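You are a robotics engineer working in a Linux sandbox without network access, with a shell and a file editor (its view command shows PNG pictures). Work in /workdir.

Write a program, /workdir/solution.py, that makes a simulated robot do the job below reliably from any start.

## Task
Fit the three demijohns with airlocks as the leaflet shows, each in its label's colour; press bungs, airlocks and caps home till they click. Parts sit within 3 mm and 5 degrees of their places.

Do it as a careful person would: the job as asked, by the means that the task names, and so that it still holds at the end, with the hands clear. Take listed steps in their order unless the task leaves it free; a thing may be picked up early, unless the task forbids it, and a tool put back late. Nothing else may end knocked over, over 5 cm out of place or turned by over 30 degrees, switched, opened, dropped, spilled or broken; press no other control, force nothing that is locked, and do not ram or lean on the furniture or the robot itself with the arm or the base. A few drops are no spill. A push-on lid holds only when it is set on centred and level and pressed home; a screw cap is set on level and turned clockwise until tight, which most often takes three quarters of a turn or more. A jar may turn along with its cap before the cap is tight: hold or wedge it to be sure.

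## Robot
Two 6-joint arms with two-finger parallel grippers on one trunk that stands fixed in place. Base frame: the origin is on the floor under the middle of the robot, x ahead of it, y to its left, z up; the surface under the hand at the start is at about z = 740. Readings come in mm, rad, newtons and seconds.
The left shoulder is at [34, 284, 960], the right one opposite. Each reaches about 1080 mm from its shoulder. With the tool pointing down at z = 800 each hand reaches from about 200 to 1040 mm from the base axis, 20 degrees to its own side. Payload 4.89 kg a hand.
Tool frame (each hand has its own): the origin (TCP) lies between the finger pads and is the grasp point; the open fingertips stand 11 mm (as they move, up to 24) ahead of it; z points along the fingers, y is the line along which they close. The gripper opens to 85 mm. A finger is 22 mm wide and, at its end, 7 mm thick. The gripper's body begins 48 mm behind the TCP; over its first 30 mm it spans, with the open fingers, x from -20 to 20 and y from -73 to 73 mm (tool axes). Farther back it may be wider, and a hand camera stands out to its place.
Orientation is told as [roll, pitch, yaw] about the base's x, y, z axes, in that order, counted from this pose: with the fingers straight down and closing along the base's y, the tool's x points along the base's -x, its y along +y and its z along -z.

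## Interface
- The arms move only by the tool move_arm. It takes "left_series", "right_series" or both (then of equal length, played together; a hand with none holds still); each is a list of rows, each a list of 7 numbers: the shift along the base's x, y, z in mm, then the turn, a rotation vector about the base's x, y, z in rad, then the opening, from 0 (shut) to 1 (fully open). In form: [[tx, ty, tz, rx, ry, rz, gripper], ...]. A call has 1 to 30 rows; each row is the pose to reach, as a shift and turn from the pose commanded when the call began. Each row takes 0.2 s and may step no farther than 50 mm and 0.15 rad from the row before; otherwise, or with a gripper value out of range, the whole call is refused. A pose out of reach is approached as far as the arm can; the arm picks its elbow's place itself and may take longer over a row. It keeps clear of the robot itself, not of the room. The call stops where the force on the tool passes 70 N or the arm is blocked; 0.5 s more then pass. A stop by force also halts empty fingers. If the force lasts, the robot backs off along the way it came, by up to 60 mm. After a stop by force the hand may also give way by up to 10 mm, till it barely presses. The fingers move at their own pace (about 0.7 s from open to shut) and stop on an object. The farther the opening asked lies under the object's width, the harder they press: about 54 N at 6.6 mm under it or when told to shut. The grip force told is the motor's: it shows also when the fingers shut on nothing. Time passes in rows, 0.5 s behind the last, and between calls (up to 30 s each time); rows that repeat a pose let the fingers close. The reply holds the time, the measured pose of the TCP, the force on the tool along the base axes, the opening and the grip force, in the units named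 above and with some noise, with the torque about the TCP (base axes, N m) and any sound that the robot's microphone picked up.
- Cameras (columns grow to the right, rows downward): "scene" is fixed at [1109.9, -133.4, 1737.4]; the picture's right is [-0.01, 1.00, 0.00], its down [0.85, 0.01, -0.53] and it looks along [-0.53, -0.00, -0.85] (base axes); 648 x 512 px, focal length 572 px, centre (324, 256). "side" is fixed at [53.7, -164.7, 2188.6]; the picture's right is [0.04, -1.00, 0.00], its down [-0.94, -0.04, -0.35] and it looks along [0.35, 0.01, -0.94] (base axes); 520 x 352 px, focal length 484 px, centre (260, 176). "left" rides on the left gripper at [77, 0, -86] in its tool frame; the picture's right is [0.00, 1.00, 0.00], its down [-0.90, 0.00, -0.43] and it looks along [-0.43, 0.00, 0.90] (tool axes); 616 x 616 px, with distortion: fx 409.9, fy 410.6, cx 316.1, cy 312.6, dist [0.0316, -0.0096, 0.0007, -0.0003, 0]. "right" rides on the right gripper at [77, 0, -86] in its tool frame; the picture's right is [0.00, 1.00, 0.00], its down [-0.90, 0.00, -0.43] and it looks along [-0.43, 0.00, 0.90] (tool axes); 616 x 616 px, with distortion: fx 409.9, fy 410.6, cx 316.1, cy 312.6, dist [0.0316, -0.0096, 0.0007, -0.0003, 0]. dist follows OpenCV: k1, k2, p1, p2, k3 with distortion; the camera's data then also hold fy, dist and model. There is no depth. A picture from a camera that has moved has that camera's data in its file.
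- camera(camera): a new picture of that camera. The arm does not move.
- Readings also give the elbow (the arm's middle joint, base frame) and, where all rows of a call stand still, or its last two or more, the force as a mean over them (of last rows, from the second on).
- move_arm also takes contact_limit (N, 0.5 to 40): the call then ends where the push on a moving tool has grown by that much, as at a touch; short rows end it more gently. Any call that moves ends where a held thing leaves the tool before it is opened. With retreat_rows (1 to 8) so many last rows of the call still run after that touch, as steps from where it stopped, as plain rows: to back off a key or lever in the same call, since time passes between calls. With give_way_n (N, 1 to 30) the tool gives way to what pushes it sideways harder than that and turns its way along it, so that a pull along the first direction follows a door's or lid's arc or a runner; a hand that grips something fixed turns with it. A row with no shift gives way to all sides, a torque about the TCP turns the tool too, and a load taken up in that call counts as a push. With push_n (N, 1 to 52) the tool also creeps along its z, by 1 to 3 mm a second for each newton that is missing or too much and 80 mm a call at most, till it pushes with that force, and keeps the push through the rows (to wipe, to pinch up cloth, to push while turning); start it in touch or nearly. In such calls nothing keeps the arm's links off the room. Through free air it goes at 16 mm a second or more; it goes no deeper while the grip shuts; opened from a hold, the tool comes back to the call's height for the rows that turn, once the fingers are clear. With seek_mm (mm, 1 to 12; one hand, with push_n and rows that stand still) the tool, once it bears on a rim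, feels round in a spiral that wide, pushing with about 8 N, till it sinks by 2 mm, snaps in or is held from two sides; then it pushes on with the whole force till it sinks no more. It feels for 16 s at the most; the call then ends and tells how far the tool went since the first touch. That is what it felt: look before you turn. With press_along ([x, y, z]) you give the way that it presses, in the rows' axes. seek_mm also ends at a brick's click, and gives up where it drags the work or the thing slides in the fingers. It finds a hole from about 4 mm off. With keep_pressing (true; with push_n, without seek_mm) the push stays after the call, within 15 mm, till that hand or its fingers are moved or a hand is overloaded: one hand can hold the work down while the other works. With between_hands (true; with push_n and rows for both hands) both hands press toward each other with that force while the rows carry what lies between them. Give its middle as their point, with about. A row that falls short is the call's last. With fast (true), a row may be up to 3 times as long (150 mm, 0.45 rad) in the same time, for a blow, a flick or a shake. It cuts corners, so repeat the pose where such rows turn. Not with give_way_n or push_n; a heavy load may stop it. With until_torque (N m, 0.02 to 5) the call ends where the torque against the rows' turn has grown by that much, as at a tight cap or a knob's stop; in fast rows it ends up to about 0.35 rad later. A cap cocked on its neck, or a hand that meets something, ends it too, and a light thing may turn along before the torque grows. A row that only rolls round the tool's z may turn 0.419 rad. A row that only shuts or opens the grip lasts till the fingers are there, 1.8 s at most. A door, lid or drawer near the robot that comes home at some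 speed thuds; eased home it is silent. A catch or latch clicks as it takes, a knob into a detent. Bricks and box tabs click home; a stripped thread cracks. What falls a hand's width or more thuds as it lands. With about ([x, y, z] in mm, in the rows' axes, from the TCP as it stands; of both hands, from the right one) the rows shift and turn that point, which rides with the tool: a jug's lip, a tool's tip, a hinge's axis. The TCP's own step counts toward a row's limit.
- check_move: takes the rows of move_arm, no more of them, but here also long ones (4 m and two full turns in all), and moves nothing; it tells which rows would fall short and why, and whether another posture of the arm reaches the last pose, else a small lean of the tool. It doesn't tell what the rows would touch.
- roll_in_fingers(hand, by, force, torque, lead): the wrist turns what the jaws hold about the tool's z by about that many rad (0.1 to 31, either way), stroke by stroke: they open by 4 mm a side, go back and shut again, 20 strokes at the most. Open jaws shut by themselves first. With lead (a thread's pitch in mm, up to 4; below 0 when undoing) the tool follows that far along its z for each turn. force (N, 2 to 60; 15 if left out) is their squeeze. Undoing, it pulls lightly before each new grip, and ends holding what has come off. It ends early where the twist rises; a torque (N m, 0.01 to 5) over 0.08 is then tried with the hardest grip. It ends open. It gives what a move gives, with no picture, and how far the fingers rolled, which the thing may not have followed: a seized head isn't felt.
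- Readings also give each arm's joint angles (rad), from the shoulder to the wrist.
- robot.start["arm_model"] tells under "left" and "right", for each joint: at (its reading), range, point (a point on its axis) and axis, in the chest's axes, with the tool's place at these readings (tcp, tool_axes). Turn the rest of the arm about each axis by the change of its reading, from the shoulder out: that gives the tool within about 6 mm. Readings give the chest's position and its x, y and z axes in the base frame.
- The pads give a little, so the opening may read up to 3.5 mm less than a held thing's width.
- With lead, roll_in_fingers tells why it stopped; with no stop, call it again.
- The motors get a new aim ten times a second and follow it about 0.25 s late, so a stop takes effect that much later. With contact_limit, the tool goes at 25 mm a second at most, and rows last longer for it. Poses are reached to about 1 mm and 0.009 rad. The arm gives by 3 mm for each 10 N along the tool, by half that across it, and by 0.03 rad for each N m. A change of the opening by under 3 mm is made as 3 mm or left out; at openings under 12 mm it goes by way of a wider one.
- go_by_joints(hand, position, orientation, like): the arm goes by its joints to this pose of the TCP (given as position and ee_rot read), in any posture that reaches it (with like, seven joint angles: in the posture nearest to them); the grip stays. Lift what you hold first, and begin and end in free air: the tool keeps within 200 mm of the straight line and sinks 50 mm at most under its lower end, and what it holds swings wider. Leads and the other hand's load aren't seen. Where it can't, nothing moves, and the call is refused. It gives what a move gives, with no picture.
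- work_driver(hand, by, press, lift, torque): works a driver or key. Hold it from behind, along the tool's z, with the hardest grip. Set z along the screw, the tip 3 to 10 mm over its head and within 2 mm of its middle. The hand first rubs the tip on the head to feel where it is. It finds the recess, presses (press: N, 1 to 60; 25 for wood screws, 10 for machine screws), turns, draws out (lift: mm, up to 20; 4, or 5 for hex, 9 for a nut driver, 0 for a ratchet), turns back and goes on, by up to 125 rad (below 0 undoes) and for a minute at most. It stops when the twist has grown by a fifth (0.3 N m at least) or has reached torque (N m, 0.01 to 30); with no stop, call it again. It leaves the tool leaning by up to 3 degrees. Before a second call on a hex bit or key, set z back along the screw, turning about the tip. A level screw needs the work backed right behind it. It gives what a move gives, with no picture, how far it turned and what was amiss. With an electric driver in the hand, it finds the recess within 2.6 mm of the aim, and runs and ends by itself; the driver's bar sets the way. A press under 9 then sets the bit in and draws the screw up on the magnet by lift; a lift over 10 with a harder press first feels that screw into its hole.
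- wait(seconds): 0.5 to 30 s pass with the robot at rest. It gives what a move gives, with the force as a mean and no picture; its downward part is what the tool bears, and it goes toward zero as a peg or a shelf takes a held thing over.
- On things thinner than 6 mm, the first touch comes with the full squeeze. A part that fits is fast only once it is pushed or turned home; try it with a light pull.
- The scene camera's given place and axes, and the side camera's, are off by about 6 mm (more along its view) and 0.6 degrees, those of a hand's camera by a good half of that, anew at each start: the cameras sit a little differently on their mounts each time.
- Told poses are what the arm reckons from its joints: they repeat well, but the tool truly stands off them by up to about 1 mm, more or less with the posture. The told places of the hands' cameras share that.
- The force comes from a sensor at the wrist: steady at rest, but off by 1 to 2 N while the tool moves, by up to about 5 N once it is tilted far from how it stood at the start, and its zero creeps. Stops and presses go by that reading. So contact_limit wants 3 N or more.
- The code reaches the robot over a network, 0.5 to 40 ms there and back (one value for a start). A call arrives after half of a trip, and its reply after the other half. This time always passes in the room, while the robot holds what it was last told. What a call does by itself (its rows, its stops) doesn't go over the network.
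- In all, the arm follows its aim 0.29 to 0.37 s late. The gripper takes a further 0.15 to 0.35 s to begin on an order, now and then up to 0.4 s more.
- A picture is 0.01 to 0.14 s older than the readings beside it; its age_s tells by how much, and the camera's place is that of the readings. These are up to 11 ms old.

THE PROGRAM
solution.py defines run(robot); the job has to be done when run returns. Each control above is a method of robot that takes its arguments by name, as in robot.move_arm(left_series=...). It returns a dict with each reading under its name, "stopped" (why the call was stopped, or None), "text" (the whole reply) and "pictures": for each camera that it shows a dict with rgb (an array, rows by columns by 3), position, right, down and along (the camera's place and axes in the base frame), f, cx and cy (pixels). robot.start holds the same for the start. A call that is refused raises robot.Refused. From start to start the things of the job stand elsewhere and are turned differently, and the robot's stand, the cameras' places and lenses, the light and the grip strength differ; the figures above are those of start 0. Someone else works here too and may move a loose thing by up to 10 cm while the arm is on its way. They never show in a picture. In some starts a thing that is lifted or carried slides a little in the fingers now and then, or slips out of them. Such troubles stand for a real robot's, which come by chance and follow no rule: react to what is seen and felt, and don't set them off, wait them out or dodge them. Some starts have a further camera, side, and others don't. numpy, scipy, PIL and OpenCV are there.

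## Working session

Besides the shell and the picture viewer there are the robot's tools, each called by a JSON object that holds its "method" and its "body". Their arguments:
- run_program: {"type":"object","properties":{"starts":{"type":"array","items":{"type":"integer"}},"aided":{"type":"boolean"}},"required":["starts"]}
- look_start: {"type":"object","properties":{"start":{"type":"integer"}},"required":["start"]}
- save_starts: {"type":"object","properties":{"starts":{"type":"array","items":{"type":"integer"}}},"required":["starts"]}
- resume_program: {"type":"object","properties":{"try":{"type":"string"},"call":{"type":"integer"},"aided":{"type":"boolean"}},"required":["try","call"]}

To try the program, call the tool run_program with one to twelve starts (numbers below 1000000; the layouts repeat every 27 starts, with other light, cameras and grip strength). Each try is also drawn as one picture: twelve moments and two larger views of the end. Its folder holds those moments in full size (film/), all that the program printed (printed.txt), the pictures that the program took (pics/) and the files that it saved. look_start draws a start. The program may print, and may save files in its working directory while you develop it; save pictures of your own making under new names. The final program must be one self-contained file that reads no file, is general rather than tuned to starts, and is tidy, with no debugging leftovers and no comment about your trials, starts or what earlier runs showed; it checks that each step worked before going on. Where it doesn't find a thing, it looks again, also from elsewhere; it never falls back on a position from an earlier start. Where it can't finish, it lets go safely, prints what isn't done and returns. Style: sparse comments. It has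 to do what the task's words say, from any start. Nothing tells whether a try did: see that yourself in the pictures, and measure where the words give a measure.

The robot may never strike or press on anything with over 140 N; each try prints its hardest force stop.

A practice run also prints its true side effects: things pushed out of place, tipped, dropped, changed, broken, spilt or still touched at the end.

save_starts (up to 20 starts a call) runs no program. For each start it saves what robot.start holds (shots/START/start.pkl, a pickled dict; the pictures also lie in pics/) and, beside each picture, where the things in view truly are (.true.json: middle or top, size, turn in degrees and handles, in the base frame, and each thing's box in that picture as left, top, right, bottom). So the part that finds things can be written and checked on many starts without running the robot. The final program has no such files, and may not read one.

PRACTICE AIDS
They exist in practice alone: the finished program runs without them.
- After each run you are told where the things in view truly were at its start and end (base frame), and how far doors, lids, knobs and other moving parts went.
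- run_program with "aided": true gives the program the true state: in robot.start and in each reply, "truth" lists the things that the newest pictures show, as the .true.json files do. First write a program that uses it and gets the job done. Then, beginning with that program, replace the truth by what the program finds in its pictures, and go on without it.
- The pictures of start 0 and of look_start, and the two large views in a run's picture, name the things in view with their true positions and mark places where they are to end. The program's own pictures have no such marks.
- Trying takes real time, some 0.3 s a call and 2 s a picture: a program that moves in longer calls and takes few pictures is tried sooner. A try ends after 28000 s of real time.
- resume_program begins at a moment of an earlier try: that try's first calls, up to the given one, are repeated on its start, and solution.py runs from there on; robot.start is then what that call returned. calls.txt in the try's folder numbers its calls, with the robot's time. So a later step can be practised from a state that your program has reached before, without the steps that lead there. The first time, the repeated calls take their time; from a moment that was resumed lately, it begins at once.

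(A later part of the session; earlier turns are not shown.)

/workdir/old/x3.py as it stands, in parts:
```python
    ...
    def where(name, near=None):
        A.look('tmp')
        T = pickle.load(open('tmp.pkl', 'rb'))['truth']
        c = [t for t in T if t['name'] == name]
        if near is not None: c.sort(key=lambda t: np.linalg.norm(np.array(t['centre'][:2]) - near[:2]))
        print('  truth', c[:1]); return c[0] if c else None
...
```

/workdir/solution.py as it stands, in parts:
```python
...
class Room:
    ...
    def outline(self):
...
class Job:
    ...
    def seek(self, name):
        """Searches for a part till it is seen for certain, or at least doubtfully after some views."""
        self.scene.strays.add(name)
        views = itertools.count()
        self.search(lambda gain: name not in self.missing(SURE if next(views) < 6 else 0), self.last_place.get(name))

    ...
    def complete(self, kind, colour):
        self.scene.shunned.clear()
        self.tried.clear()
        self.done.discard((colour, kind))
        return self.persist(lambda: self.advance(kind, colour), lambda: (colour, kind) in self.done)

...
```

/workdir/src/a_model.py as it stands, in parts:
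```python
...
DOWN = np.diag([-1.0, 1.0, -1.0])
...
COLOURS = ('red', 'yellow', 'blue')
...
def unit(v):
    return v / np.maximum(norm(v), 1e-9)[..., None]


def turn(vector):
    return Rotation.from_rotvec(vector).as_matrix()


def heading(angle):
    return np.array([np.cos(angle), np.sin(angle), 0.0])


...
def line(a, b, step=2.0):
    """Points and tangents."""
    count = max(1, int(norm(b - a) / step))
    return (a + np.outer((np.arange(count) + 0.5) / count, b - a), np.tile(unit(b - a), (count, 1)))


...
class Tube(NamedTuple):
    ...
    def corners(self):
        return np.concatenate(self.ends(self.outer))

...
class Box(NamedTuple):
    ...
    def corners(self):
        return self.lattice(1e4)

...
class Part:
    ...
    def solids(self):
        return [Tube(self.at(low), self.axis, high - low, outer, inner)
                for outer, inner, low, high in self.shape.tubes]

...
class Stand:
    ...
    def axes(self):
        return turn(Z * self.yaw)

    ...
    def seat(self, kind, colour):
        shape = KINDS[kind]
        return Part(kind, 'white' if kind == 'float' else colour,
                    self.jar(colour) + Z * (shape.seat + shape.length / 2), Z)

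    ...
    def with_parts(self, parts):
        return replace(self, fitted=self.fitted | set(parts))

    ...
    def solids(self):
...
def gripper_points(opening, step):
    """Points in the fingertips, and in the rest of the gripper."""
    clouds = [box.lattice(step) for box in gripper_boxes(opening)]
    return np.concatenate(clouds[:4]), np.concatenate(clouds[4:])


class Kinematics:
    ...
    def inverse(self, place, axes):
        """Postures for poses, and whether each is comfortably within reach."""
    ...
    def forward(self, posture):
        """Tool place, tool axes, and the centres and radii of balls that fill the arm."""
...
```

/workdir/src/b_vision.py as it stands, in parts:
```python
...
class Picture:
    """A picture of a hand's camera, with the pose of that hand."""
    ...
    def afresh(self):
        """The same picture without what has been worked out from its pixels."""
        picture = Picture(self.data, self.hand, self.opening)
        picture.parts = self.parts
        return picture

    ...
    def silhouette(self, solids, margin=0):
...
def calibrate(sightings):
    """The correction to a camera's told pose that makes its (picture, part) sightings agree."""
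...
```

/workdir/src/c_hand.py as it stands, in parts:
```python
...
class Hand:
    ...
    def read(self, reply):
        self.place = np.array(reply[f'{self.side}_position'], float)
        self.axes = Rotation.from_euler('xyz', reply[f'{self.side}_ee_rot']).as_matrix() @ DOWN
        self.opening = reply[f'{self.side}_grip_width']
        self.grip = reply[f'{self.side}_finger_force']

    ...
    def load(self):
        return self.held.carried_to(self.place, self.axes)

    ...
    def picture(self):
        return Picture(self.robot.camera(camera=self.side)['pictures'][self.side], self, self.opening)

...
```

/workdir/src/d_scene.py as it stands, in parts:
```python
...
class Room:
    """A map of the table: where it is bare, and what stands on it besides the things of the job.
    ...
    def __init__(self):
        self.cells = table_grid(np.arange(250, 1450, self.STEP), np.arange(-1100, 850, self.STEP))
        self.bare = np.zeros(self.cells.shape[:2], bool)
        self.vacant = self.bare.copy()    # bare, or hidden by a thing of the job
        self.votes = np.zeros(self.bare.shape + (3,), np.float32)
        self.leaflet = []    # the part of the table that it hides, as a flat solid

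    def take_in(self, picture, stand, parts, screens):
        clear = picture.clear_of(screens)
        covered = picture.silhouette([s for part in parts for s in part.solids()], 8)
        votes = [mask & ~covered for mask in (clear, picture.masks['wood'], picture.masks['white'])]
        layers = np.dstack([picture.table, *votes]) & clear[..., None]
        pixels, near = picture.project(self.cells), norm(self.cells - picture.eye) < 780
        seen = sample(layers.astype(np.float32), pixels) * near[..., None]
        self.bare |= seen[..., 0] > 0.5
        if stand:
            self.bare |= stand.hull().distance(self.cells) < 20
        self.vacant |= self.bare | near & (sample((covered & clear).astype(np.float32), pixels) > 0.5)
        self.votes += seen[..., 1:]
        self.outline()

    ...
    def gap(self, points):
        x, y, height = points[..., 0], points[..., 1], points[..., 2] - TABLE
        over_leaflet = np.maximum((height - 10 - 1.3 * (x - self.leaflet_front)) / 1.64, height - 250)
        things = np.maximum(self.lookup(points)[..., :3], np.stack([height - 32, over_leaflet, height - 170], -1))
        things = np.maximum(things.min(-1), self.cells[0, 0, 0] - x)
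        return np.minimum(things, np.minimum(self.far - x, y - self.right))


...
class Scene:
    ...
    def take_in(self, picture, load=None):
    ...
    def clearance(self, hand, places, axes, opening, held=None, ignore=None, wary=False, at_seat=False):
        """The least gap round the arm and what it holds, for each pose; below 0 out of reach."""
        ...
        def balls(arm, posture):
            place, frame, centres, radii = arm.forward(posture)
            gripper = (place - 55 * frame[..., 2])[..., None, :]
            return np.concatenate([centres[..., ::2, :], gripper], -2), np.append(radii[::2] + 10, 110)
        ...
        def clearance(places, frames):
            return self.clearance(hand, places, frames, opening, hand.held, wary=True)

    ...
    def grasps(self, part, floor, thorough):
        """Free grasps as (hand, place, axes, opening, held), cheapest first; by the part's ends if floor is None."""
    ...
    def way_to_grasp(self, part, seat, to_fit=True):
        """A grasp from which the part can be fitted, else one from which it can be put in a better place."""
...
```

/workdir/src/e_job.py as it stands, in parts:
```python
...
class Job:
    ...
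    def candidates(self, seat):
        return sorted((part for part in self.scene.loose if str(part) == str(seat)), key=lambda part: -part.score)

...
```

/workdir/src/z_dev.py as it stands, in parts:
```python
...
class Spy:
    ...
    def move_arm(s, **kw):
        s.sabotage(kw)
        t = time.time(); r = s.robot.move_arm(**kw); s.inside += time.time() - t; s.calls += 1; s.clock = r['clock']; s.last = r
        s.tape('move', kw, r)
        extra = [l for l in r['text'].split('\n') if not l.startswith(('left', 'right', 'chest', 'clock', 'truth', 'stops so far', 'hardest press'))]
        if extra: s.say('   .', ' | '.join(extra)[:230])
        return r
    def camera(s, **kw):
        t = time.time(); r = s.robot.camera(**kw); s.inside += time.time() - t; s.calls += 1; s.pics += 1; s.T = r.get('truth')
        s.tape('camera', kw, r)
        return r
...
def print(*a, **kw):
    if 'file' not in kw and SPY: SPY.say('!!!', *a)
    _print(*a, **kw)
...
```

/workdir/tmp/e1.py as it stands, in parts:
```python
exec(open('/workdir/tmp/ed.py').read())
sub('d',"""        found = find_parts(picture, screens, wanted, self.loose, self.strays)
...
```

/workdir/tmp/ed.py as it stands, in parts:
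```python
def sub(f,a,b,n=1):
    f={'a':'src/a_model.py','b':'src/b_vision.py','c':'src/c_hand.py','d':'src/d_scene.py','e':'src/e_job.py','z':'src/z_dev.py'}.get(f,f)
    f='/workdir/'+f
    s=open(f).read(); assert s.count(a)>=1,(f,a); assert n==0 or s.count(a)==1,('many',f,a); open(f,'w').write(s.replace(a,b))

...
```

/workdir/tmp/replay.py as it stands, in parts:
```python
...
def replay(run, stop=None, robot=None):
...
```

```bash
cd /workdir && cat tmp/lib.py | head -40; cat tmp/ed.py; cat tmp/build.sh; ls shots | tr '\n' ' '; ls runs | tr '\n' ' '; nproc
```

```text
import pickle, json, time, sys, glob, os
for f in sorted(glob.glob('/workdir/src/[a-y]_*.py')):
    exec(compile(open(f).read(), f, 'exec'))
np.set_printoptions(precision=2, suppress=True, linewidth=160)
NAMES={'neck collar':'collar','bung':'bung','airlock':'airlock','dust cap':'cap'}
def truth_parts(T):
    parts=[];stand=None;holder=None
    for t in T:
        n=t['name']; c=np.array(t['centre'],float)
        if n=='demijohn stand':
            stand=Stand(np.array([c[0],c[1],TABLE]),np.radians((t['yaw']+90+90)%180-90),('blue','yellow','red'))
        elif n=='bell float': kind,col='float','white'
        elif n.split(' ',1)[1] in NAMES: kind,col=NAMES[n.split(' ',1)[1]],n.split()[0]
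        else: holder=t; continue
        if n!='demijohn stand':
            ax=Z if t['tilt']<30 else -Z if t['tilt']>150 else -heading(np.radians(t['yaw']))
            parts.append(Part(kind,col,c,ax))
    return parts,stand,holder
class FakeHand:
    def __init__(s, start, side):
        p=np.array(start[side+'_position']); R=Rotation.from_euler('xyz',start[side+'_ee_rot']).as_matrix()@DOWN
        e,A=told_pose(start['pictures'][side]); s.mount=((e-p)@R,R.T@A)
        s.opening=start[side+'_grip_width']; s.balance=white_balance(start['pictures'][side]['rgb']); s.correction=np.zeros(6); s.side=side
def load_start(n):
    s=pickle.load(open(f'/workdir/shots/{n}/start.pkl','rb'))
    T={}
    for f in glob.glob(f'/workdir/shots/{n}/pics/*.true.json'):
        for t in json.load(open(f))['things']: T[(t['name'],tuple(t['centre']))]=t
    T=list(T.values())
    if not any('stand' in t['name'] for t in T):
        c={3:(770,-240),8:(820,-140),14:(720,-90),24:None}.get(n%27)
        if c is None:
            pics=[Picture(s['pictures'][k],FakeHand(s,k),85) for k in ('left','right')]
            c=find_stand(pics).centre[:2]; c=np.round((c-[20,10])/50)*50+[20,10]
        T.append(dict(name='demijohn stand',centre=[c[0],c[1],827],yaw=-90))
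    return s,T
def draw(pic, things, im=None, col=(0,255,0), sc=1, others=()):
    if im is None: im=cv2.resize(np.clip(pic.rgb,0,255).astype('u1')[...,::-1],None,fx=sc,fy=sc,interpolation=cv2.INTER_CUBIC)
    for t in things:
        P,_=t.edges(pic.eye); P=P[pic.shows(P,t.solids()+pic.gripper+list(others))]
def sub(f,a,b,n=1):
    f={'a':'src/a_model.py','b':'src/b_vision.py','c':'src/c_hand.py','d':'src/d_scene.py','e':'src/e_job.py','z':'src/z_dev.py'}.get(f,f)
    f='/workdir/'+f
    s=open(f).read(); assert s.count(a)>=1,(f,a); assert n==0 or s.count(a)==1,('many',f,a); open(f,'w').write(s.replace(a,b))

def between(f,a,b,new):
    f='/workdir/'+{'a':'src/a_model.py','b':'src/b_vision.py','c':'src/c_hand.py','d':'src/d_scene.py','e':'src/e_job.py','z':'src/z_dev.py'}[f]
    s=open(f).read(); assert s.count(a)==1,(f,a); i=s.index(a); j=s.index(b,i); open(f,'w').write(s[:i]+new+s[j:])
cd /workdir
if [ "$1" = final ]; then cat src/[a-y]_*.py | grep -v '^ *note(' > solution.py; else cat src/*.py > solution.py; fi
python -m py_compile solution.py && (python -m pyflakes solution.py 2>/dev/null; true)
0 1 10 11 12 13 132 14 15 16 17 18 19 2 20 21 22 23 24 25 26 27 28 29 3 30 31 32 33 34 35 36 37 38 39 4 40 41 42 43 44 45 46 5 6 7 8 9 003_start0 004_start0 005_start0 006_start0 007_start0 009_start0 010_start0 011_start0 012_start0 013_start0 014_start16 014_start19 014_start3 014_start8 015_start1 015_start12 015_start2 015_start3 015_start4 015_start5 015_start7 015_start8 016_start1 017_start1 018_start1 019_start1 020_start10 020_start11 020_start12 020_start2 020_start5 020_start6 020_start7 020_start9 021_start13 021_start14 021_start15 021_start17 021_start18 021_start20 021_start21 021_start22 021_start23 021_start24 022_start1 022_start13 022_start14 022_start15 022_start18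 022_start20 022_start21 022_start25 022_start26 022_start3 023_start100 023_start101 023_start102 023_start103 023_start104 023_start105 023_start106 023_start107 023_start108 023_start109 024_start100 024_start103 024_start106 024_start110 024_start111 024_start112 024_start113 024_start114 024_start115 024_start116 025_start102 025_start103 025_start105 025_start112 025_start113 025_start115 025_start116 025_start17 026_start117 026_start118 026_start119 026_start120 026_start121 026_start122 026_start123 026_start124 026_start125 026_start126 026_start127 026_start128 027_start129 027_start130 027_start131 027_start132 027_start133 027_start134 027_start135 027_start136 027_start137 027_start138 027_start139 027_start140 2
```

```bash
cd /workdir && cat > tmp/wall.py <<'E'
import glob,json,cv2,numpy as np,os,sys
def proj(j,P):
    R=np.stack([j['right'],j['down'],j['along']],1); l=(P-j['position'])@R
    f=l[...,:2]/np.maximum(l[...,2:],1); r2=(f**2).sum(-1,keepdims=True); k=j.get('dist',[0]*5)
    return np.where(l[...,2:]>1,f*(1+k[0]*np.minimum(r2,1.5)+k[1]*np.minimum(r2,1.5)**2)*[j['f'],j.get('fy',j['f'])]+[j['cx'],j['cy']],-1e3)
rows=[]
for d in sys.argv[1:]:
    tiles=[]
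    for z,xs in ((740,(450,850)),(0,(-150,250))):
        ys=np.arange(-950,-550,1.0); X,Y=np.meshgrid(np.linspace(*xs,60),ys,indexing='ij'); P=np.stack([X,Y,0*X+z],-1)
        best=(-1,None)
        for f in glob.glob(d+'/pics/*_right.png')+glob.glob(d+'/pics/000_scene.png'):
            j=json.load(open(f[:-3]+'json'))
            if j['position'][2]<1050: continue
            if z==0:
                t=(j['position'][2]-740)/j['position'][2]
                if j['position'][0]+(50-j['position'][0])*t>330: continue
            u=proj(j,P); ok=((u>0)&(u<[616,370])).all(-1)
            if ok.mean()>best[0]: best=(ok.mean(),f,u)
        im=cv2.remap(cv2.imread(best[1]),best[2].astype('f4'),None,1) if best[1] else np.zeros((60,400,3),'u1')
        im=cv2.resize(im,(1200,60))
        for y in range(-950,-550,10): cv2.line(im,((y+950)*3,0),((y+950)*3,12 if y%50==0 else 5),(0,255,0))
        cv2.putText(im,f'{d[-3:]} z={z}',(5,50),0,.5,(0,255,255)); tiles.append(im)
    rows+=tiles
cv2.imwrite('tmp/a.jpg',np.vstack(rows),[1,90])
E
python tmp/wall.py runs/027_start1{29,30,31,32,33,34,36,38,39}
```

```text
(no output)
```

View /workdir/tmp/a.jpg

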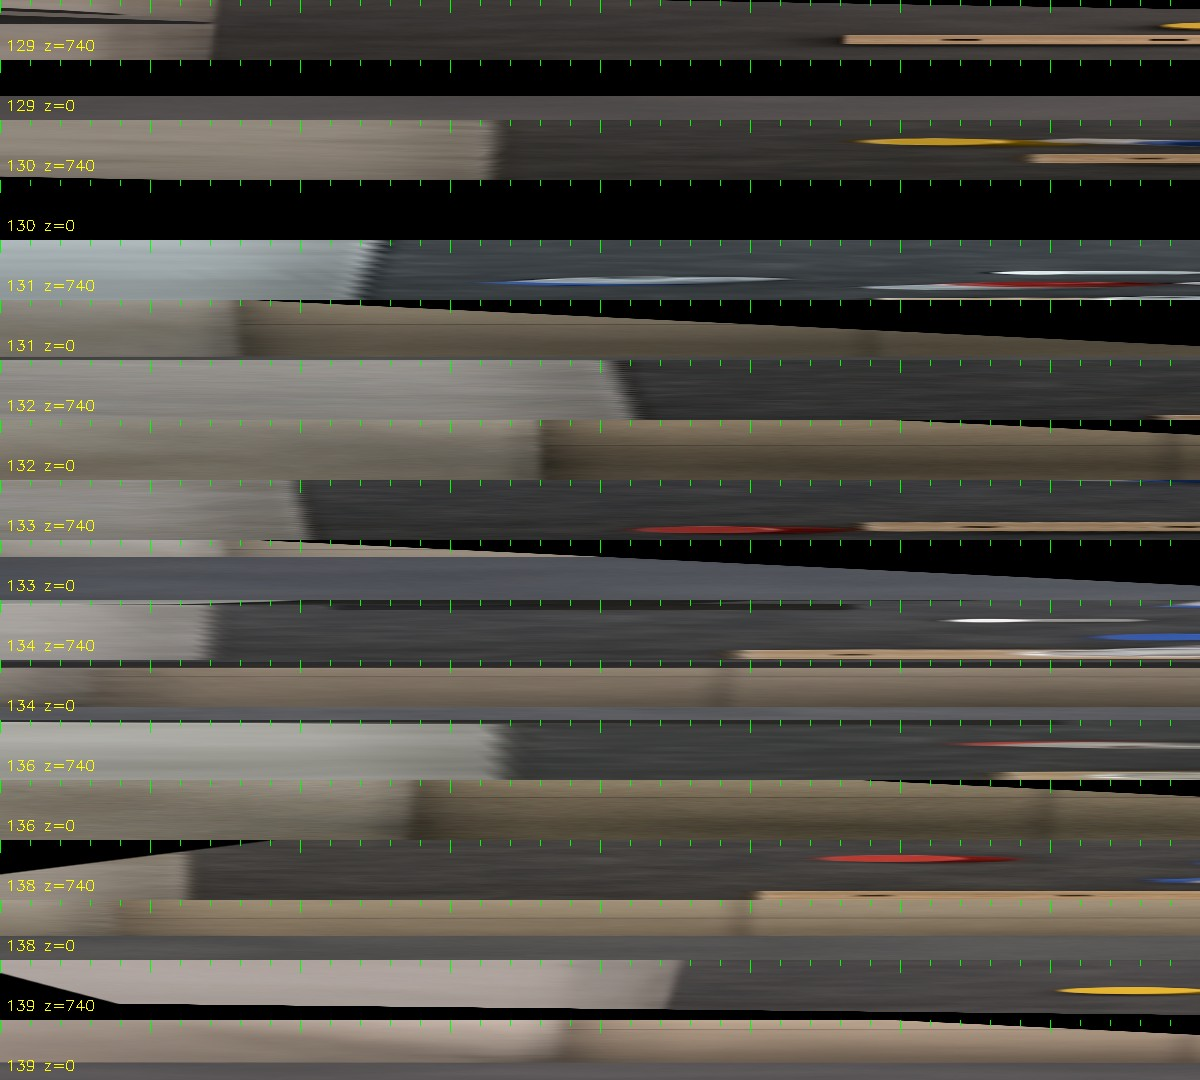

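```bash
cd /workdir && cat > tmp/w1.py <<'E'
exec(open('/workdir/tmp/lib.py').read())
def note(*a): pass
d='/workdir/runs/027_start132/pics'
class R: pass
robot=R(); robot.start=pickle.load(open('/workdir/shots/132/start.pkl','rb'))
job=Job(robot); scene=job.scene; hands={h.side:h for h in job.hands}
def pic(n,opening=85):
    f=glob.glob(f'{d}/{n:03d}_*.png')[0]; j=json.load(open(f[:-3]+'json')); j['rgb']=cv2.imread(f)[...,::-1].copy()
    return Picture(j,hands[f.split('_')[-1][:-4]],opening)
E
cat > tmp/w2.py <<'E'
exec(open('/workdir/tmp/w1.py').read())
P=[h.first_picture for h in job.hands]+[pic(n) for n in (5,8,12,16,19,23,25,28,31,35,37,40,42,45)]
scene.stand=Stand(np.array([820,-90,740.]),0.0,('blue','yellow','red'))
for p in P: scene.take_in(p)
for h in job.hands: h.correction=calibrate([(p,q) for p in P if p.hand is h for q in p.parts if q.score>.85 and not q.lying]); print(h.correction)
scene.room=Room()
for p in P: scene.take_in(p.afresh())
print(scene.room.right,scene.room.far)
scene.stand=scene.stand.with_parts(itertools.product(COLOURS,('collar','bung')))
scene.loose=[p for p in scene.loose if p.kind not in('collar','bung') and str(p)!='blue airlock']
pickle.dump((vars(scene.room),[dict(vars(p)) for p in scene.loose],[h.correction for h in job.hands]),open('/workdir/tmp/w2.pkl','wb')) if 0 else None
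scene.strays.add('blue airlock')
_s=stands_on_table
def stands_on_table(picture,part,clear,share):
    r=_s(picture,part,clear,share)
    if part.colour=='blue' and part.centre[1]<-650: print('   cand',part,part.centre,part.axis,round(part.score,2),part.propped,r,[s for s in (0.1,0.2,0.3,0.4) if _s(picture,part,clear,s)])
    return r
_i=identify
def identify(picture,colour,spot,*a):
    f=_i(picture,colour,spot,*a)
    if spot[1]<-650: print('   blob',colour,spot,f and (str(f.thing),f.thing.centre,f.thing.axis,f.thing.score,f.support))
    return f
for n in (259,266,272,282,293,307,320,714):
    print(n); scene.take_in(pic(n)); print('   ',scene.room.right,[(p.centre,p.axis) for p in scene.loose if str(p)=='blue airlock'])
E
OMP_NUM_THREADS=1 python tmp/w2.py
```

```text
[ 2.94  1.04  2.89  0.   -0.    0.  ]
[ 0.51  3.31 -4.37 -0.   -0.    0.  ]
-720.0 1255.0
259
   blob white [ 869.51 -737.51  755.  ] None
    -720.0 []
266
    -720.0 []
272
   blob blue [ 975.08 -729.18  755.  ] ('blue airlock', array([ 969.87, -733.4 ,  762.13]), array([-0.  , -0.99, -0.15]), 0.9375107884407043, 0.7450242423359489)
   cand blue airlock [ 969.87 -733.4   762.13] [-0.   -0.99 -0.15] 0.94 True False [0.1, 0.2, 0.3]
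    -720.0 []
282
   blob blue [ 974.81 -730.12  755.  ] ('blue airlock', array([ 972.37, -735.76,  758.46]), array([ 0.02, -0.98, -0.18]), 0.89536452293396, 0.7462216769291177)
   cand blue airlock [ 972.37 -735.76  758.46] [ 0.02 -0.98 -0.18] 0.9 True False [0.1, 0.2, 0.3]
    -720.0 []
293
   blob blue [ 962.16 -726.61  755.  ] ('blue airlock', array([ 975.27, -724.33,  765.19]), array([0.37, 0.44, 0.81]), 0.7843154668807983, 0.6736144822210239)
   cand blue airlock [ 975.27 -724.33  765.19] [0.37 0.44 0.81] 0.78 True False [0.1, 0.2, 0.3, 0.4]
   blob white [1154.98 -755.47  755.  ] None
   blob white [ 423.18 -751.49  755.  ] None
    -720.0 []
307
   blob blue [ 975.27 -729.65  755.  ] ('blue airlock', array([ 971.54, -737.22,  759.  ]), array([-0.09, -1.  ,  0.  ]), 0.9052019119262695, 0.5745421429584888)
   cand blue airlock [ 971.54 -737.22  759.  ] [-0.09 -1.    0.  ] 0.91 False False [0.1, 0.2, 0.3]
    -720.0 []
320
   blob blue [ 974.73 -730.26  755.  ] ('blue airlock', array([ 971.81, -737.39,  759.  ]), array([-0.08, -1.  ,  0.  ]), 0.9118248820304871, 0.6173362015763064)
   cand blue airlock [ 971.81 -737.39  759.  ] [-0.08 -1.    0.  ] 0.91 False False [0.1, 0.2, 0.3]
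    -720.0 []
714
   blob white [ 879.19 -742.78  755.  ] None
    -720.0 []
```

```bash
cd /workdir && cat > tmp/w3.py <<'E'
exec(open('/workdir/tmp/w1.py').read())
if not os.path.exists('/workdir/tmp/w3.pkl'):
    P=[h.first_picture for h in job.hands]+[pic(n) for n in (5,8,12,16,19,23,25,28,31,35,37,40,42,45)]
    scene.stand=Stand(np.array([820,-90,740.]),0.0,('blue','yellow','red'))
    for p in P: scene.take_in(p)
    for h in job.hands: h.correction=calibrate([(p,q) for p in P if p.hand is h for q in p.parts if q.score>.85 and not q.lying])
    scene.room=Room()
    for p in P: scene.take_in(p.afresh())
    scene.stand=scene.stand.with_parts(itertools.product(COLOURS,('collar','bung')))
    for n in (249,259,266,272,282): scene.take_in(pic(n))
    scene.loose=[p for p in scene.loose if p.kind not in('collar','bung') and str(p)!='blue airlock']
    pickle.dump((scene.room,scene.loose,scene.stand,[h.correction for h in job.hands]),open('/workdir/tmp/w3.pkl','wb'))
scene.room,scene.loose,scene.stand,C=pickle.load(open('/workdir/tmp/w3.pkl','rb'))
for h,c in zip(job.hands,C):
    h.correction=c; a=0.45*np.sign(h.arm.base[1]) if h.side=='left' else 0; h.place=h.arm.base+380*heading(a)+Z*200; h.axes=turn(Z*a)@DOWN; h.parked=h.posture
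E
cat > tmp/w4.py <<'E'
exec(open('/workdir/tmp/w3.py').read())
r=scene.room
im = np.dstack([r.fields[..., i] < 0 for i in range(3)]).astype('u1') * 200 + r.bare[..., None].astype('u1') * 55
cv2.imwrite('/workdir/tmp/a.png',cv2.resize(im[::-1,::-1], None, fx=3, fy=3, interpolation=0))
print(r.right, r.bare.sum(0)[66:82], r.cells[0,66:82,1])
part=Part('airlock','blue',np.array([972.4,-735.8,758.5]),unit(np.array([-.05,-1,-.1])),0.9,True)
scene.loose.append(part); seat=scene.stand.seat('airlock','blue')
for right in (-720,-735,-745,-760,-790):
    r.right=right; t=time.time()
    g=scene.grasps(part,lambda axis:(unit(Z-axis*axis[2]),17.5),True)
    print(right,len(g),g and (g[0][1],g[0][2][:,2],g[0][4].centre))
    w=scene.way_to_grasp(part,seat); print('   ',w and (w.places,w.axes[:,2],w.then),time.time()-t)
E
OMP_NUM_THREADS=1 python tmp/w4.py
```

```text
-720.0 [  0   0   0   0   0   3   4  13  32 156 159 159 159 159 158 156] [-770. -765. -760. -755. -750. -745. -740. -735. -730. -725. -720. -715. -710. -705. -700. -695.]
-720 0 []
    None 1.7058053016662598
-735 0 []
    None 1.9386253356933594
-745 0 []
    None 1.867419958114624
-760 10 (array([ 969.82, -722.56,  771.94]), array([ 0.11, -0.77, -0.63]), array([-2.  ,  0.  , 18.94]))
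    None 2.5770137310028076
-790 28 (array([ 970.97, -723.88,  771.19]), array([ 0.09, -0.64, -0.76]), array([ 1.  ,  0.  , 17.44]))
    ([array([ 958.81, -676.14,  861.46]), array([ 969.38, -721.23,  808.97]), array([ 969.38, -721.23,  773.97])], array([ 0.15, -0.64, -0.75]), 'lay') 1.217674732208252
```

View /workdir/tmp/a.png

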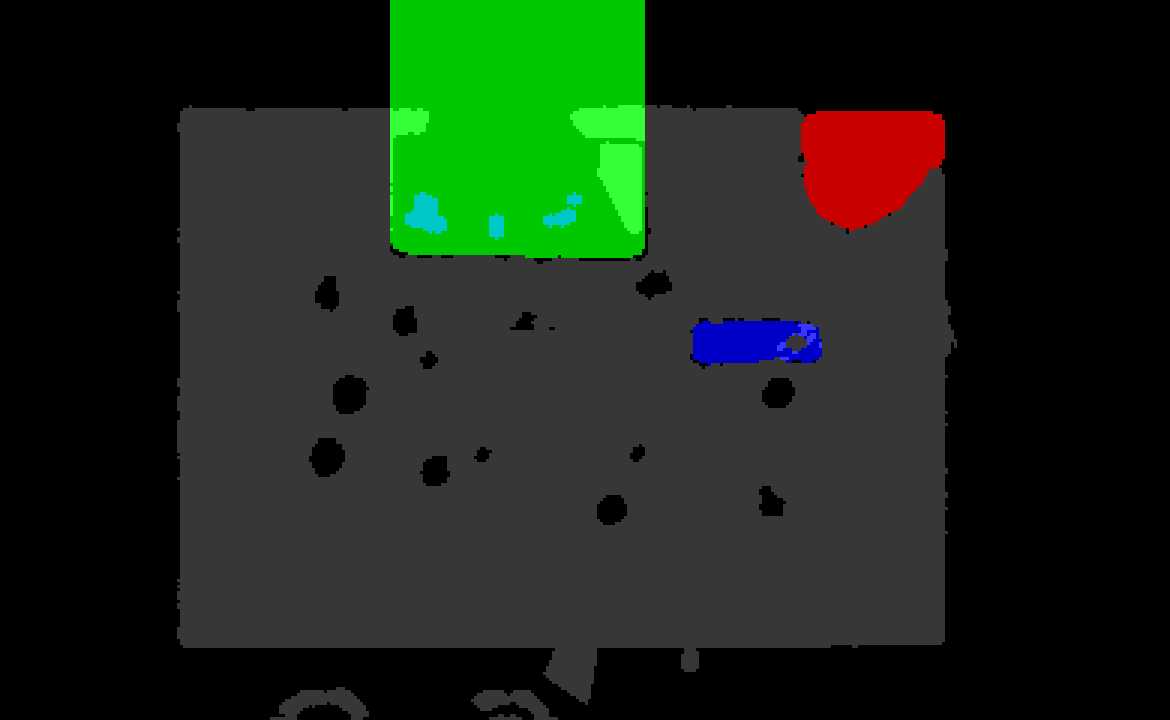

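```bash
cd /workdir && cat tmp/s2.py | head -50; ls -la tmp/strayset.pkl; grep -n "stands_on_table" -B3 -A3 src/b_vision.py | tail -12
```

```text
exec(open('/workdir/tmp/replay.py').read())
L=[]
for s in states('14:19'):
    if s['pic'] in (102,103,104,105,106,107) and s['tag'] in ('stand','at grasp'):
        pic,t,st,lo=restore(s)
        c=[q for q in s['truth'] if q['name']=='red dust cap']
        if c:
            c=np.array(c[0]['centre']); h=int(36*410/norm(c-pic.eye))
            L.append(cv2.resize(crop(pic,draw(pic,[]),c,h,1),(300,300),interpolation=2))
montage(L,len(L))
-rw-r--r-- 1 agent agent 472813 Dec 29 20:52 tmp/strayset.pkl
318:def stands_on_table(picture, part, clear, share):
319-    """Whether that share of the surroundings is table top, which sets a part off from its print on the leaflet."""
320-    _, saturation, _ = picture.hsv
321-    outline = picture.silhouette(part.solids())
--
354-                    part, support, _ = fit
355-                    covered = picture.silhouette(part.solids(), 3)
356-                    if (support > 0.25 and (covered & used).sum() > 0.25 * used.sum()
357:                            and stands_on_table(picture, part, clear, 0.7 if part.upset and not fallen else 0.45)):
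358-                        part = replace(part, score=max(part.score, (part.score + support) / 2))
359-                        found.append(right_way_round(picture, part, screens, known))
360-                        used, clear = covered, clear & ~(covered & mask)
```

```bash
cd /workdir && cat > tmp/w5.py <<'E'
exec(open('/workdir/tmp/w3.py').read())
_s=stands_on_table
def stands_on_table(picture,part,clear,share):
    r=_s(picture,part,clear,share)
    if not r and _s(picture,part,clear,0.2): print('   marginal',n,part,part.centre.round(),round(part.score,2),part.propped,[s for s in (0.2,0.25,0.3,0.35,0.4) if _s(picture,part,clear,s)],flush=True)
    return r
for strays in ({'blue airlock','yellow cap','red airlock'},{'white float','yellow airlock','blue cap','red cap'}):
    scene.strays=strays; print(strays)
    for n in (259,261,263,266,269,272,274,276,279,282,285,287,291,293,296,298,301,303,322,325,327,331,334,337,344,346,512,514,516,518,578): scene.take_in(pic(n))
E
cat > tmp/w6.py <<'E'
exec(open('/workdir/tmp/replay.py').read())
_s=stands_on_table
def stands_on_table(picture,part,clear,share):
    r=_s(picture,part,clear,share)
    if not r and JOB.scene.strays and _s(picture,part,clear,0.2): _print('   marginal',SPY.pics,JOB.scene.strays,part,part.centre.round(),round(part.score,2),part.propped,[s for s in (0.2,0.25,0.3,0.35,0.4) if _s(picture,part,clear,s)],flush=True)
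    return r
for r in sys.argv[1:]:
    _print(r); replay(r)
E
(OMP_NUM_THREADS=1 timeout 560 python tmp/w5.py > tmp/o1.txt 2>&1 &  OMP_NUM_THREADS=1 timeout 560 python tmp/w6.py 26:122 26:126 26:123 > tmp/o2.txt 2>&1; wait); cat tmp/o1.txt tmp/o2.txt
```

```text
{'yellow cap', 'red airlock', 'blue airlock'}
   marginal 272 blue airlock [ 970. -733.  762.] 0.94 True [0.2, 0.25, 0.3, 0.35]
   marginal 282 blue airlock [ 972. -736.  758.] 0.9 True [0.2, 0.25, 0.3, 0.35]
   marginal 293 blue airlock [ 975. -724.  765.] 0.78 True [0.2, 0.25, 0.3, 0.35, 0.4]
{'white float', 'red cap', 'blue cap', 'yellow airlock'}
   marginal 272 blue airlock [ 972. -736.  759.] 0.91 False [0.2, 0.25, 0.3, 0.35, 0.4]
   marginal 282 blue airlock [ 972. -738.  759.] 0.91 False [0.2, 0.25, 0.3, 0.35]
   marginal 285 white float [1271.  409.  751.] 0.57 False [0.2, 0.25, 0.3, 0.35, 0.4]
   marginal 293 blue airlock [ 972. -737.  759.] 0.63 False [0.2, 0.25]
26:122
Trying again: the blue collar is not in the fingers
Trying again: the yellow demijohn is not where it was
Trying again: the red airlock is not in the fingers
Trying again: the red airlock is not in the fingers
26:126
Trying again: the yellow airlock is not in the fingers
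Trying again: the red airlock is not between the fingers
Trying again: the white float is not in the fingers
Trying again: no free way for the right hand
Trying again: the white float is not between the fingers
Trying again: the white float is turned otherwise than it seemed
Trying again: the white float had to be pushed aside
Trying again: the white float is turned otherwise than it seemed
Trying again: the white float is not in the fingers
Trying again: the white float is turned otherwise than it seemed
26:123
Trying again: the white float is not in the fingers
Trying again: the white float is turned otherwise than it seemed
```

```bash
cd /workdir && cp -r src old/src_run27 && python - <<'E'
exec(open('/workdir/tmp/ed.py').read())
sub('b',"stands_on_table(picture, part, clear, 0.7 if part.upset and not fallen else 0.45)):","stands_on_table(picture, part, clear, 0.3 if fallen else 0.7 if part.upset else 0.45)):")
sub('d',"""        self.leaflet = []    # the part of the table that it hides, as a flat solid
""","""        self.leaflet = []    # the part of the table that it hides, as a flat solid
        self.outermost = 0.0    # the least y at which a part has been seen; the right wall stands beyond that
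""")
sub('d',"""        covered = picture.silhouette([s for part in parts for s in part.solids()], 8)
""","""        solids = [s for part in parts for s in part.solids()]
        self.outermost = min([self.outermost] + [s.corners()[:, 1].min() - 3 for s in solids])
        covered = picture.silhouette(solids, 8)
""")
sub('d',"""        return np.minimum(things, np.minimum(self.far - x, y - self.right))
""","""        overhang = np.clip(self.right - self.outermost, 0, 55) * (height < 120)
        return np.minimum(things, np.minimum(self.far - x, y - self.right + overhang))
""")
E
rm tmp/w3.pkl; cat > tmp/w4.py <<'E'
exec(open('/workdir/tmp/w3.py').read())
r=scene.room; print(r.right,r.outermost)
scene.strays.add('blue airlock'); seat=scene.stand.seat('airlock','blue')
pickle.dump((vars(r)|{'leaflet':[tuple(b) for b in r.leaflet]},[dict(vars(p)) for p in scene.loose],C),open('/workdir/tmp/w4.pkl','wb'))
for n in (272,282,293,307,320):
    scene.loose=[p for p in scene.loose if str(p)!='blue airlock']; r.outermost=0
    scene.take_in(pic(n)); t=time.time()
    for part in job.candidates(seat):
        w=scene.way_to_grasp(part,seat); print(n,part.centre,part.axis,r.outermost,w and (w.places,w.axes[:,2],w.held.centre,w.then),time.time()-t)
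E
OMP_NUM_THREADS=1 python tmp/w4.py; python - <<'E'
import glob,os
F=sorted(f for f in glob.glob('/workdir/runs/027_start132/pics/*.png') if '000_' not in f)
C=[l.split() for l in open('/workdir/runs/027_start132/calls.txt') if 'camera' in l]
for f,c in zip(F,C):
    if 240<int(os.path.basename(f)[:3])<265: print(os.path.basename(f),c)
E
```

```text
-720.0 -587.2722597680063
272 [ 969.87 -733.4   762.13] [-0.   -0.99 -0.15] -770.7627255752088 None 1.1222679615020752
282 [ 972.37 -735.76  758.46] [ 0.02 -0.98 -0.18] -773.1025851884847 None 0.9717652797698975
293 [ 975.27 -724.33  765.19] [0.37 0.44 0.81] -750.5203843181544 None 1.3989810943603516
307 [ 971.54 -737.22  759.  ] [-0.09 -1.    0.  ] -774.5290199033254 None 1.0342977046966553
320 [ 971.81 -737.39  759.  ] [-0.08 -1.    0.  ] -774.6795941597804 None 0.9785866737365723
249_right.png ['212', '529.3', 's', 'camera']
252_right.png ['215', '535.6', 's', 'camera']
257_right.png ['220', '542.1', 's', 'camera']
259_right.png ['222', '545.2', 's', 'camera']
261_right.png ['224', '550.8', 's', 'camera']
263_right.png ['226', '554.3', 's', 'camera']
```

```bash
cd /workdir && cat > tmp/w7.py <<'E'
exec(open('/workdir/tmp/w3.py').read())
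r=scene.room
scene.strays.add('blue airlock'); seat=scene.stand.seat('airlock','blue')
scene.take_in(pic(282)); part=job.candidates(seat)[0]
def floor(axis): return (unit(Z-axis*axis[2]),17.5)
hand=job.hands[0]
for right in (-720,-790):
    r.right=right
    g=scene.grasps(part,floor,True); print(right,len(g))
r.right=-720
for h,place,axes,op,held in g[:28]:
    post=hand.arm.inverse(place,axes)[0]; _,_,balls,rad=hand.arm.forward(post)
    tips,body=gripper_points(round(op),10.0); tips=place+tips@axes.T; body=place+body@axes.T
    i=np.argmin(balls[:,1]-rad)
    print(axes[:,2],axes[:,0],'balls',i,(balls[:,1]-rad).min().round(),balls[i],'tips',tips[:,1].min().round(),'body',body[body[:,1].argmin()], scene.clearance(hand,place[None],axes,op,ignore=part))
E
OMP_NUM_THREADS=1 python tmp/w7.py
```

```text
-720 0
-790 36
[ 0.12 -0.64 -0.76] [ 0.12  0.77 -0.63] balls 26 -770.0 [ 825.44 -714.71  907.11] tips -747.0 body [ 988.95 -726.65  803.06] [-49.71]
[ 0.12 -0.64 -0.76] [-0.12 -0.77  0.63] balls 26 -770.0 [ 825.44 -714.71  907.11] tips -747.0 body [ 967.69 -740.61  890.44] [-49.71]
[ 0.07 -0.64 -0.77] [ 0.05  0.77 -0.64] balls 26 -773.0 [ 838.69 -717.79  915.02] tips -750.0 body [ 945.31 -729.7   794.95] [-52.79]
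[ 0.07 -0.64 -0.77] [-0.05 -0.77  0.64] balls 26 -773.0 [ 838.69 -717.79  915.02] tips -750.0 body [ 943.44 -743.78  884.84] [-52.79]
[ 0.18 -0.64 -0.75] [-0.19 -0.77  0.61] balls 26 -770.0 [ 811.87 -715.    898.48] tips -748.0 body [ 955.67 -741.22  891.89] [-50.]
[ 0.18 -0.64 -0.75] [ 0.19  0.77 -0.61] balls 26 -770.0 [ 811.87 -715.    898.48] tips -748.0 body [ 984.56 -727.52  806.69] [-50.]
[ 0.11 -0.7  -0.7 ] [ 0.13  0.71 -0.69] balls 26 -757.0 [ 831.57 -702.34  890.01] tips -748.0 body [ 993.84 -725.68  795.99] [-37.34]
[ 0.11 -0.7  -0.7 ] [-0.13 -0.71  0.69] balls 26 -757.0 [ 831.57 -702.34  890.01] tips -748.0 body [ 967.71 -731.31  891.05] [-37.34]
[ 0.06 -0.7  -0.71] [ 0.06  0.71 -0.7 ] balls 26 -760.0 [ 843.26 -704.55  897.1 ] tips -750.0 body [ 942.39 -727.82  786.82] [-39.55]
[ 0.06 -0.7  -0.71] [-0.06 -0.71  0.7 ] balls 26 -760.0 [ 843.26 -704.55  897.1 ] tips -750.0 body [ 943.38 -733.62  885.39] [-39.55]
[ 0.16 -0.7  -0.69] [-0.2  -0.71  0.68] balls 26 -755.0 [ 820.1  -700.36  882.05] tips -747.0 body [ 955.95 -729.24  892.24] [-35.36]
[ 0.16 -0.7  -0.69] [ 0.2   0.71 -0.68] balls 26 -755.0 [ 820.1  -700.36  882.05] tips -747.0 body [ 990.22 -723.94  799.79] [-35.36]
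[ 0.23 -0.64 -0.73] [-0.25 -0.77  0.59] balls 26 -768.0 [ 799.01 -712.98  889.04] tips -746.0 body [ 943.52 -739.14  892.14] [-47.98]
[ 0.23 -0.64 -0.73] [ 0.25  0.77 -0.59] balls 26 -768.0 [ 799.01 -712.98  889.04] tips -746.0 body [ 979.82 -725.82  809.76] [-47.98]
[ 0.1  -0.76 -0.64] [-0.14 -0.65  0.75] balls 26 -744.0 [ 838.37 -689.25  871.13] tips -748.0 body [ 994.06 -722.82  794.97] [-24.25]
[ 0.06 -0.76 -0.64] [-0.06 -0.65  0.76] balls 26 -748.0 [ 848.03 -693.16  877.3 ] tips -752.0 body [ 942.48 -726.96  785.8 ] [-28.16]
[ 0.14 -0.76 -0.63] [-0.21 -0.64  0.73] balls 26 -743.0 [ 828.47 -688.12  864.27] tips -747.0 body [ 990.48 -721.93  799.03] [-23.12]
[ 0.21 -0.71 -0.68] [-0.27 -0.71  0.66] balls 26 -753.0 [ 808.9  -697.97  873.73] tips -745.0 body [ 943.91 -726.62  892.72] [-32.97]
[ 0.21 -0.71 -0.68] [ 0.27  0.71 -0.66] balls 26 -753.0 [ 808.9  -697.97  873.73] tips -745.0 body [ 986.06 -721.78  803.56] [-32.97]
[ 0.14 -0.76 -0.63] [ 0.21  0.64 -0.73] balls 26 -743.0 [ 828.47 -688.12  864.27] tips -747.0 body [ 990.48 -721.93  799.03] [-23.12]
[ 0.1  -0.76 -0.64] [ 0.14  0.65 -0.75] balls 26 -744.0 [ 838.37 -689.25  871.13] tips -748.0 body [ 994.06 -722.82  794.97] [-24.25]
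[ 0.28 -0.65 -0.71] [-0.31 -0.76  0.57] balls 26 -766.0 [ 786.62 -710.87  878.7 ] tips -745.0 body [ 931.26 -736.86  891.3 ] [-45.87]
[ 0.06 -0.76 -0.64] [ 0.06  0.65 -0.76] balls 26 -748.0 [ 848.03 -693.16  877.3 ] tips -752.0 body [ 942.48 -726.96  785.8 ] [-28.16]
[ 0.28 -0.65 -0.71] [ 0.31  0.76 -0.57] balls 26 -766.0 [ 786.62 -710.87  878.7 ] tips -745.0 body [ 981.11 -724.08  807.02] [-45.87]
[ 0.19 -0.57 -0.8 ] [-0.17 -0.82  0.55] balls 26 -782.0 [ 804.58 -727.47  913.58] tips -745.0 body [ 955.8  -749.49  890.45] [-62.47]
[ 0.19 -0.57 -0.8 ] [ 0.17  0.82 -0.55] balls 26 -782.0 [ 804.58 -727.47  913.58] tips -745.0 body [ 984.52 -728.03  806.81] [-62.47]
[ 0.25 -0.71 -0.66] [-0.33 -0.7   0.63] balls 26 -752.0 [ 797.82 -696.74  864.52] tips -744.0 body [ 931.67 -725.21  892.08] [-31.74]
[ 0.25 -0.71 -0.66] [ 0.33  0.7  -0.63] balls 26 -752.0 [ 797.82 -696.74  864.52] tips -744.0 body [ 981.38 -720.96  806.87] [-31.74]
```

```bash
cd /workdir && python - <<'E'
exec(open('/workdir/tmp/ed.py').read())
sub('d',"overhang = np.clip(self.right - self.outermost, 0, 55) * (height < 120)","overhang = np.clip(self.right - self.outermost, 0, np.where(height < 100, 55, 38))")
E
OMP_NUM_THREADS=1 python tmp/w4.py
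```

```text
-720.0 -587.2722597680063
272 [ 969.87 -733.4   762.13] [-0.   -0.99 -0.15] -770.7627255752088 ([array([ 962.75, -672.72,  847.95]), array([ 968.75, -727.29,  804.52]), array([ 968.75, -727.29,  769.52])], array([ 0.09, -0.78, -0.62]), array([-2.  ,  0.  ,  9.44]), 'lay') 1.181795597076416
282 [ 972.37 -735.76  758.46] [ 0.02 -0.98 -0.18] -773.1025851884847 ([array([ 959.12, -668.37,  851.56]), array([ 969.1 , -721.82,  807.48]), array([ 969.1 , -721.82,  772.48])], array([ 0.14, -0.76, -0.63]), array([-2.  ,  0.  , 19.94]), 'lay') 0.2352612018585205
293 [ 975.27 -724.33  765.19] [0.37 0.44 0.81] -750.5203843181544 None 1.3422553539276123
307 [ 971.54 -737.22  759.  ] [-0.09 -1.    0.  ] -774.5290199033254 ([array([ 961.93, -676.04,  850.25]), array([ 968.71, -730.5 ,  806.78]), array([ 968.71, -730.5 ,  771.78])], array([ 0.1 , -0.78, -0.62]), array([-6.  ,  0.  , 13.44]), 'lay') 1.12996506690979
320 [ 971.81 -737.39  759.  ] [-0.08 -1.    0.  ] -774.6795941597804 ([array([ 967.24, -673.42,  848.96]), array([ 970.73, -727.49,  804.65]), array([ 970.73, -727.49,  769.65])], array([ 0.05, -0.77, -0.63]), array([-2.  ,  0.  , 14.44]), 'lay') 0.925208330154419
```

```bash
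cd /workdir && cat > tmp/mkresume.py <<'E'
import pickle,zlib,base64,subprocess
s=pickle.load(open('/workdir/shots/132/start.pkl','rb'))
room,loose,C=pickle.load(open('/workdir/tmp/w4.pkl','rb'))
room={k:room[k] for k in ('bare','vacant','votes')}; room['votes']=room['votes'].round().astype('u1')
blob=base64.b64encode(zlib.compress(pickle.dumps((s['arm_model'],room,loose,C)))).decode()
subprocess.run(['bash','/workdir/tmp/build.sh'])
open('/workdir/solution.py','a').write(f'''
def run(robot):
    global SPY, JOB
    import zlib, base64
    model, room, loose, C = pickle.loads(zlib.decompress(base64.b64decode("{blob}")))
    r = robot.move_arm(right_series=[[0,0,0,0,0,0,1]]*5)
    pics = {{k: robot.camera(camera=k)['pictures'][k] for k in ('left', 'right')}}
    SPY = Spy(robot); SPY.start = dict(r, pictures=pics, arm_model=model); SPY.start['chest position'] = [0, 0, 960.]
    JOB = job = Job(SPY); sc = job.scene
    for h, c in zip(job.hands, C): h.correction = c; h.balance = job.hands[1].balance if 0 else h.balance
    room['votes'] = room['votes'].astype('f4'); vars(sc.room).update(room); sc.room.outline()
    sc.stand = Stand(np.array([820,-90,740.]),0.0,('blue','yellow','red')).with_parts(itertools.product(COLOURS,('collar','bung')))
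    sc.loose = [Part(**p) for p in loose]; job.album = None
    job.last_place['blue airlock'] = np.array([964,-550,759.])
    try:
        job.seek('blue airlock')
        print(job.complete('airlock', 'blue'))
    except Exception:
        print(traceback.format_exc(limit=-3)[-900:])
''')
E
python tmp/mkresume.py; wc -c solution.py
```

```text
140623 solution.py
```

{"method": "resume_program", "body": {"try": "027_start132", "call": 220}}

```text
start 132: the program ran to its end; ended at 651 s after 47 calls; force stops 0; side effects: none; picture: runs/029_start132/film.png
truly, at the start (base frame, mm): red neck collar middle [788.0, 268.0, 746.0], turned 151.0 degrees; bell float middle [845.0, 135.0, 755.0], turned -134.0 degrees; yellow neck collar middle [948.0, -45.0, 746.0], turned -44.0 degrees; bell float middle [690.0, 44.0, 755.0], turned -7.0 degrees; blue neck collar middle [685.0, 305.0, 746.0], turned -50.0 degrees; bell float middle [690.0, -214.0, 755.0], turned -146.0 degrees; red bung middle [950.0, 303.0, 754.0], turned 174.0 degrees; red airlock middle [609.0, -434.0, 759.0], turned -154.0 degrees; red dust cap middle [595.0, -168.0, 750.0], turned -2.0 degrees; yellow bung middle [905.0, 174.0, 754.0], turned 106.0 degrees; yellow airlock middle [966.0, -241.0, 759.0], turned 102.0 degrees; yellow dust cap middle [789.0, -447.0, 750.0], turned 153.0 degrees; blue bung middle [693.0, -59.0, 754.0], turned -56.0 degrees; blue airlock middle [964.0, -550.0, 759.0], turned -73.0 degrees; blue dust cap middle [660.0, 124.0, 750.0], turned 12.0 degrees; demijohn stand middle [820.0, -90.0, 827.0], turned -90.0 degrees
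truly, at the end (base frame, mm): red neck collar middle [820.0, 30.0, 898.0], turned 151.0 degrees; bell float middle [845.0, 135.0, 755.0], turned -134.0 degrees; yellow neck collar middle [820.0, -90.0, 898.0], turned 31.0 degrees; bell float middle [690.0, 44.0, 755.0], turned -7.0 degrees; blue neck collar middle [820.0, -210.0, 898.0], turned -80.0 degrees; bell float middle [690.0, -214.0, 755.0], turned -146.0 degrees; red bung middle [820.0, 30.0, 914.0], turned 173.0 degrees; red airlock middle [609.0, -434.0, 759.0], turned -154.0 degrees; red dust cap middle [595.0, -168.0, 750.0], turned -2.0 degrees; yellow bung middle [820.0, -90.0, 914.0], turned 105.0 degrees; yellow airlock middle [966.0, -241.0, 759.0], turned 102.0 degrees; yellow dust cap middle [789.0, -447.0, 750.0], turned 153.0 degrees; blue bung middle [820.0, -210.0, 914.0], turned -58.0 degrees; blue airlock middle [820.0, -210.0, 942.0], turned -78.0 degrees; blue dust cap middle [660.0, 124.0, 750.0], turned 12.0 degrees; demijohn stand middle [820.0, -90.0, 827.0], turned -90.0 degrees
True
```

```bash
cd /workdir && cat runs/029_start132/log.txt | cut -c1-230; ls runs/029_start132/pics | grep png | tr '\n' ' '
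```

```text
[2 p1 549s] stand right 0.93/56 [819.2 -92.5] 0.3
[2 p1 549s] ===== airlock blue real 9 in robot 3
[5 p2 571s] grasp right [ 971.  -724.8  769.7] hover [-8.5 53.5 79.3] z [ 1.2 -7.6 -6.3] x [-1.2 -6.4  7.5] gap 13 held [-2.   0.  14.4] lay 
[7 p3 576s] at grasp 0.89/174 0.76 [ 973.  -736.5  757.5] 
[14 p4 590s] hold 0.78/171 moved [ 0.4 -0.1 -0.4] 0.0deg  w 37.6 35.8
[15 p4 592s] lay right [507.5 -58.7 766.8] hover [ 63.7 -75.8 192.2] z [-5.7  6.8 -4.6] x [-2.9  3.5  8.9] gap 3 held [-1.7 -0.1 13.7]  
[17 p4 602s]    . stopped in row 4 (right hand): the force on the tool changed by as much as was asked; the commanded pose now lies on the row's line, as far along as the tool got
[25 p6 617s] grasp right [489.4 -41.  768.4] hover [-11.9  13.8 102.6] z [ 1.7 -2.  -9.7] x [ 6.3 -7.3  2.6] gap 39 held [12.   0.  12.9] fit 
[27 p7 622s] at grasp 0.82/172 0.81 [499.4 -52.6 759. ] 
[33 p8 632s] hold 0.75/174 moved [-0.4 -0.1  0.8] -0.0deg  w 37.2 35.4
[33 p8 632s] stand right 0.73/281 [821.5 -90.3] 0.1
[34 p8 634s] seat right [ 810.4 -210.2  956.7] hover [-67.5   0.   44.5] z [ 9.6  0.  -2.6] x [-2.6  0.  -9.6] gap 28 held [11.3 -0.1 14.7]  
[36 p9 637s] hold 0.79/176 moved [ 0.1  0.  -0.2] -0.0deg  w 37.2 34.7
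[36 p9 637s] mouth right 0.68/177 [820.2 -90. ] 0.1
[37 p9 638s] aimed off [ 0.5  0.3 23.6]
[38 p9 642s]    . stopped in row 12 (right hand): the force on the tool changed by as much as was asked; the commanded pose now lies on the row's line, as far along as the tool got
[38 p9 642s] descended 0.0  F [-1.9, 2.6, -0.5] w 37.2 35.5
[40 p9 645s]    . heard: snap
[41 p9 646s] pushed -2.4 click F [-1.8, 2.0, 4.7] w 36.8 34.3
[44 p9 651s] !!! True
258_right.png 260_left.png 261_right.png 263_right.png 266_right.png 269_right.png 276_right.png 284_right.png 287_right.png 290_right.png 297_right.png 300_right.png 
```

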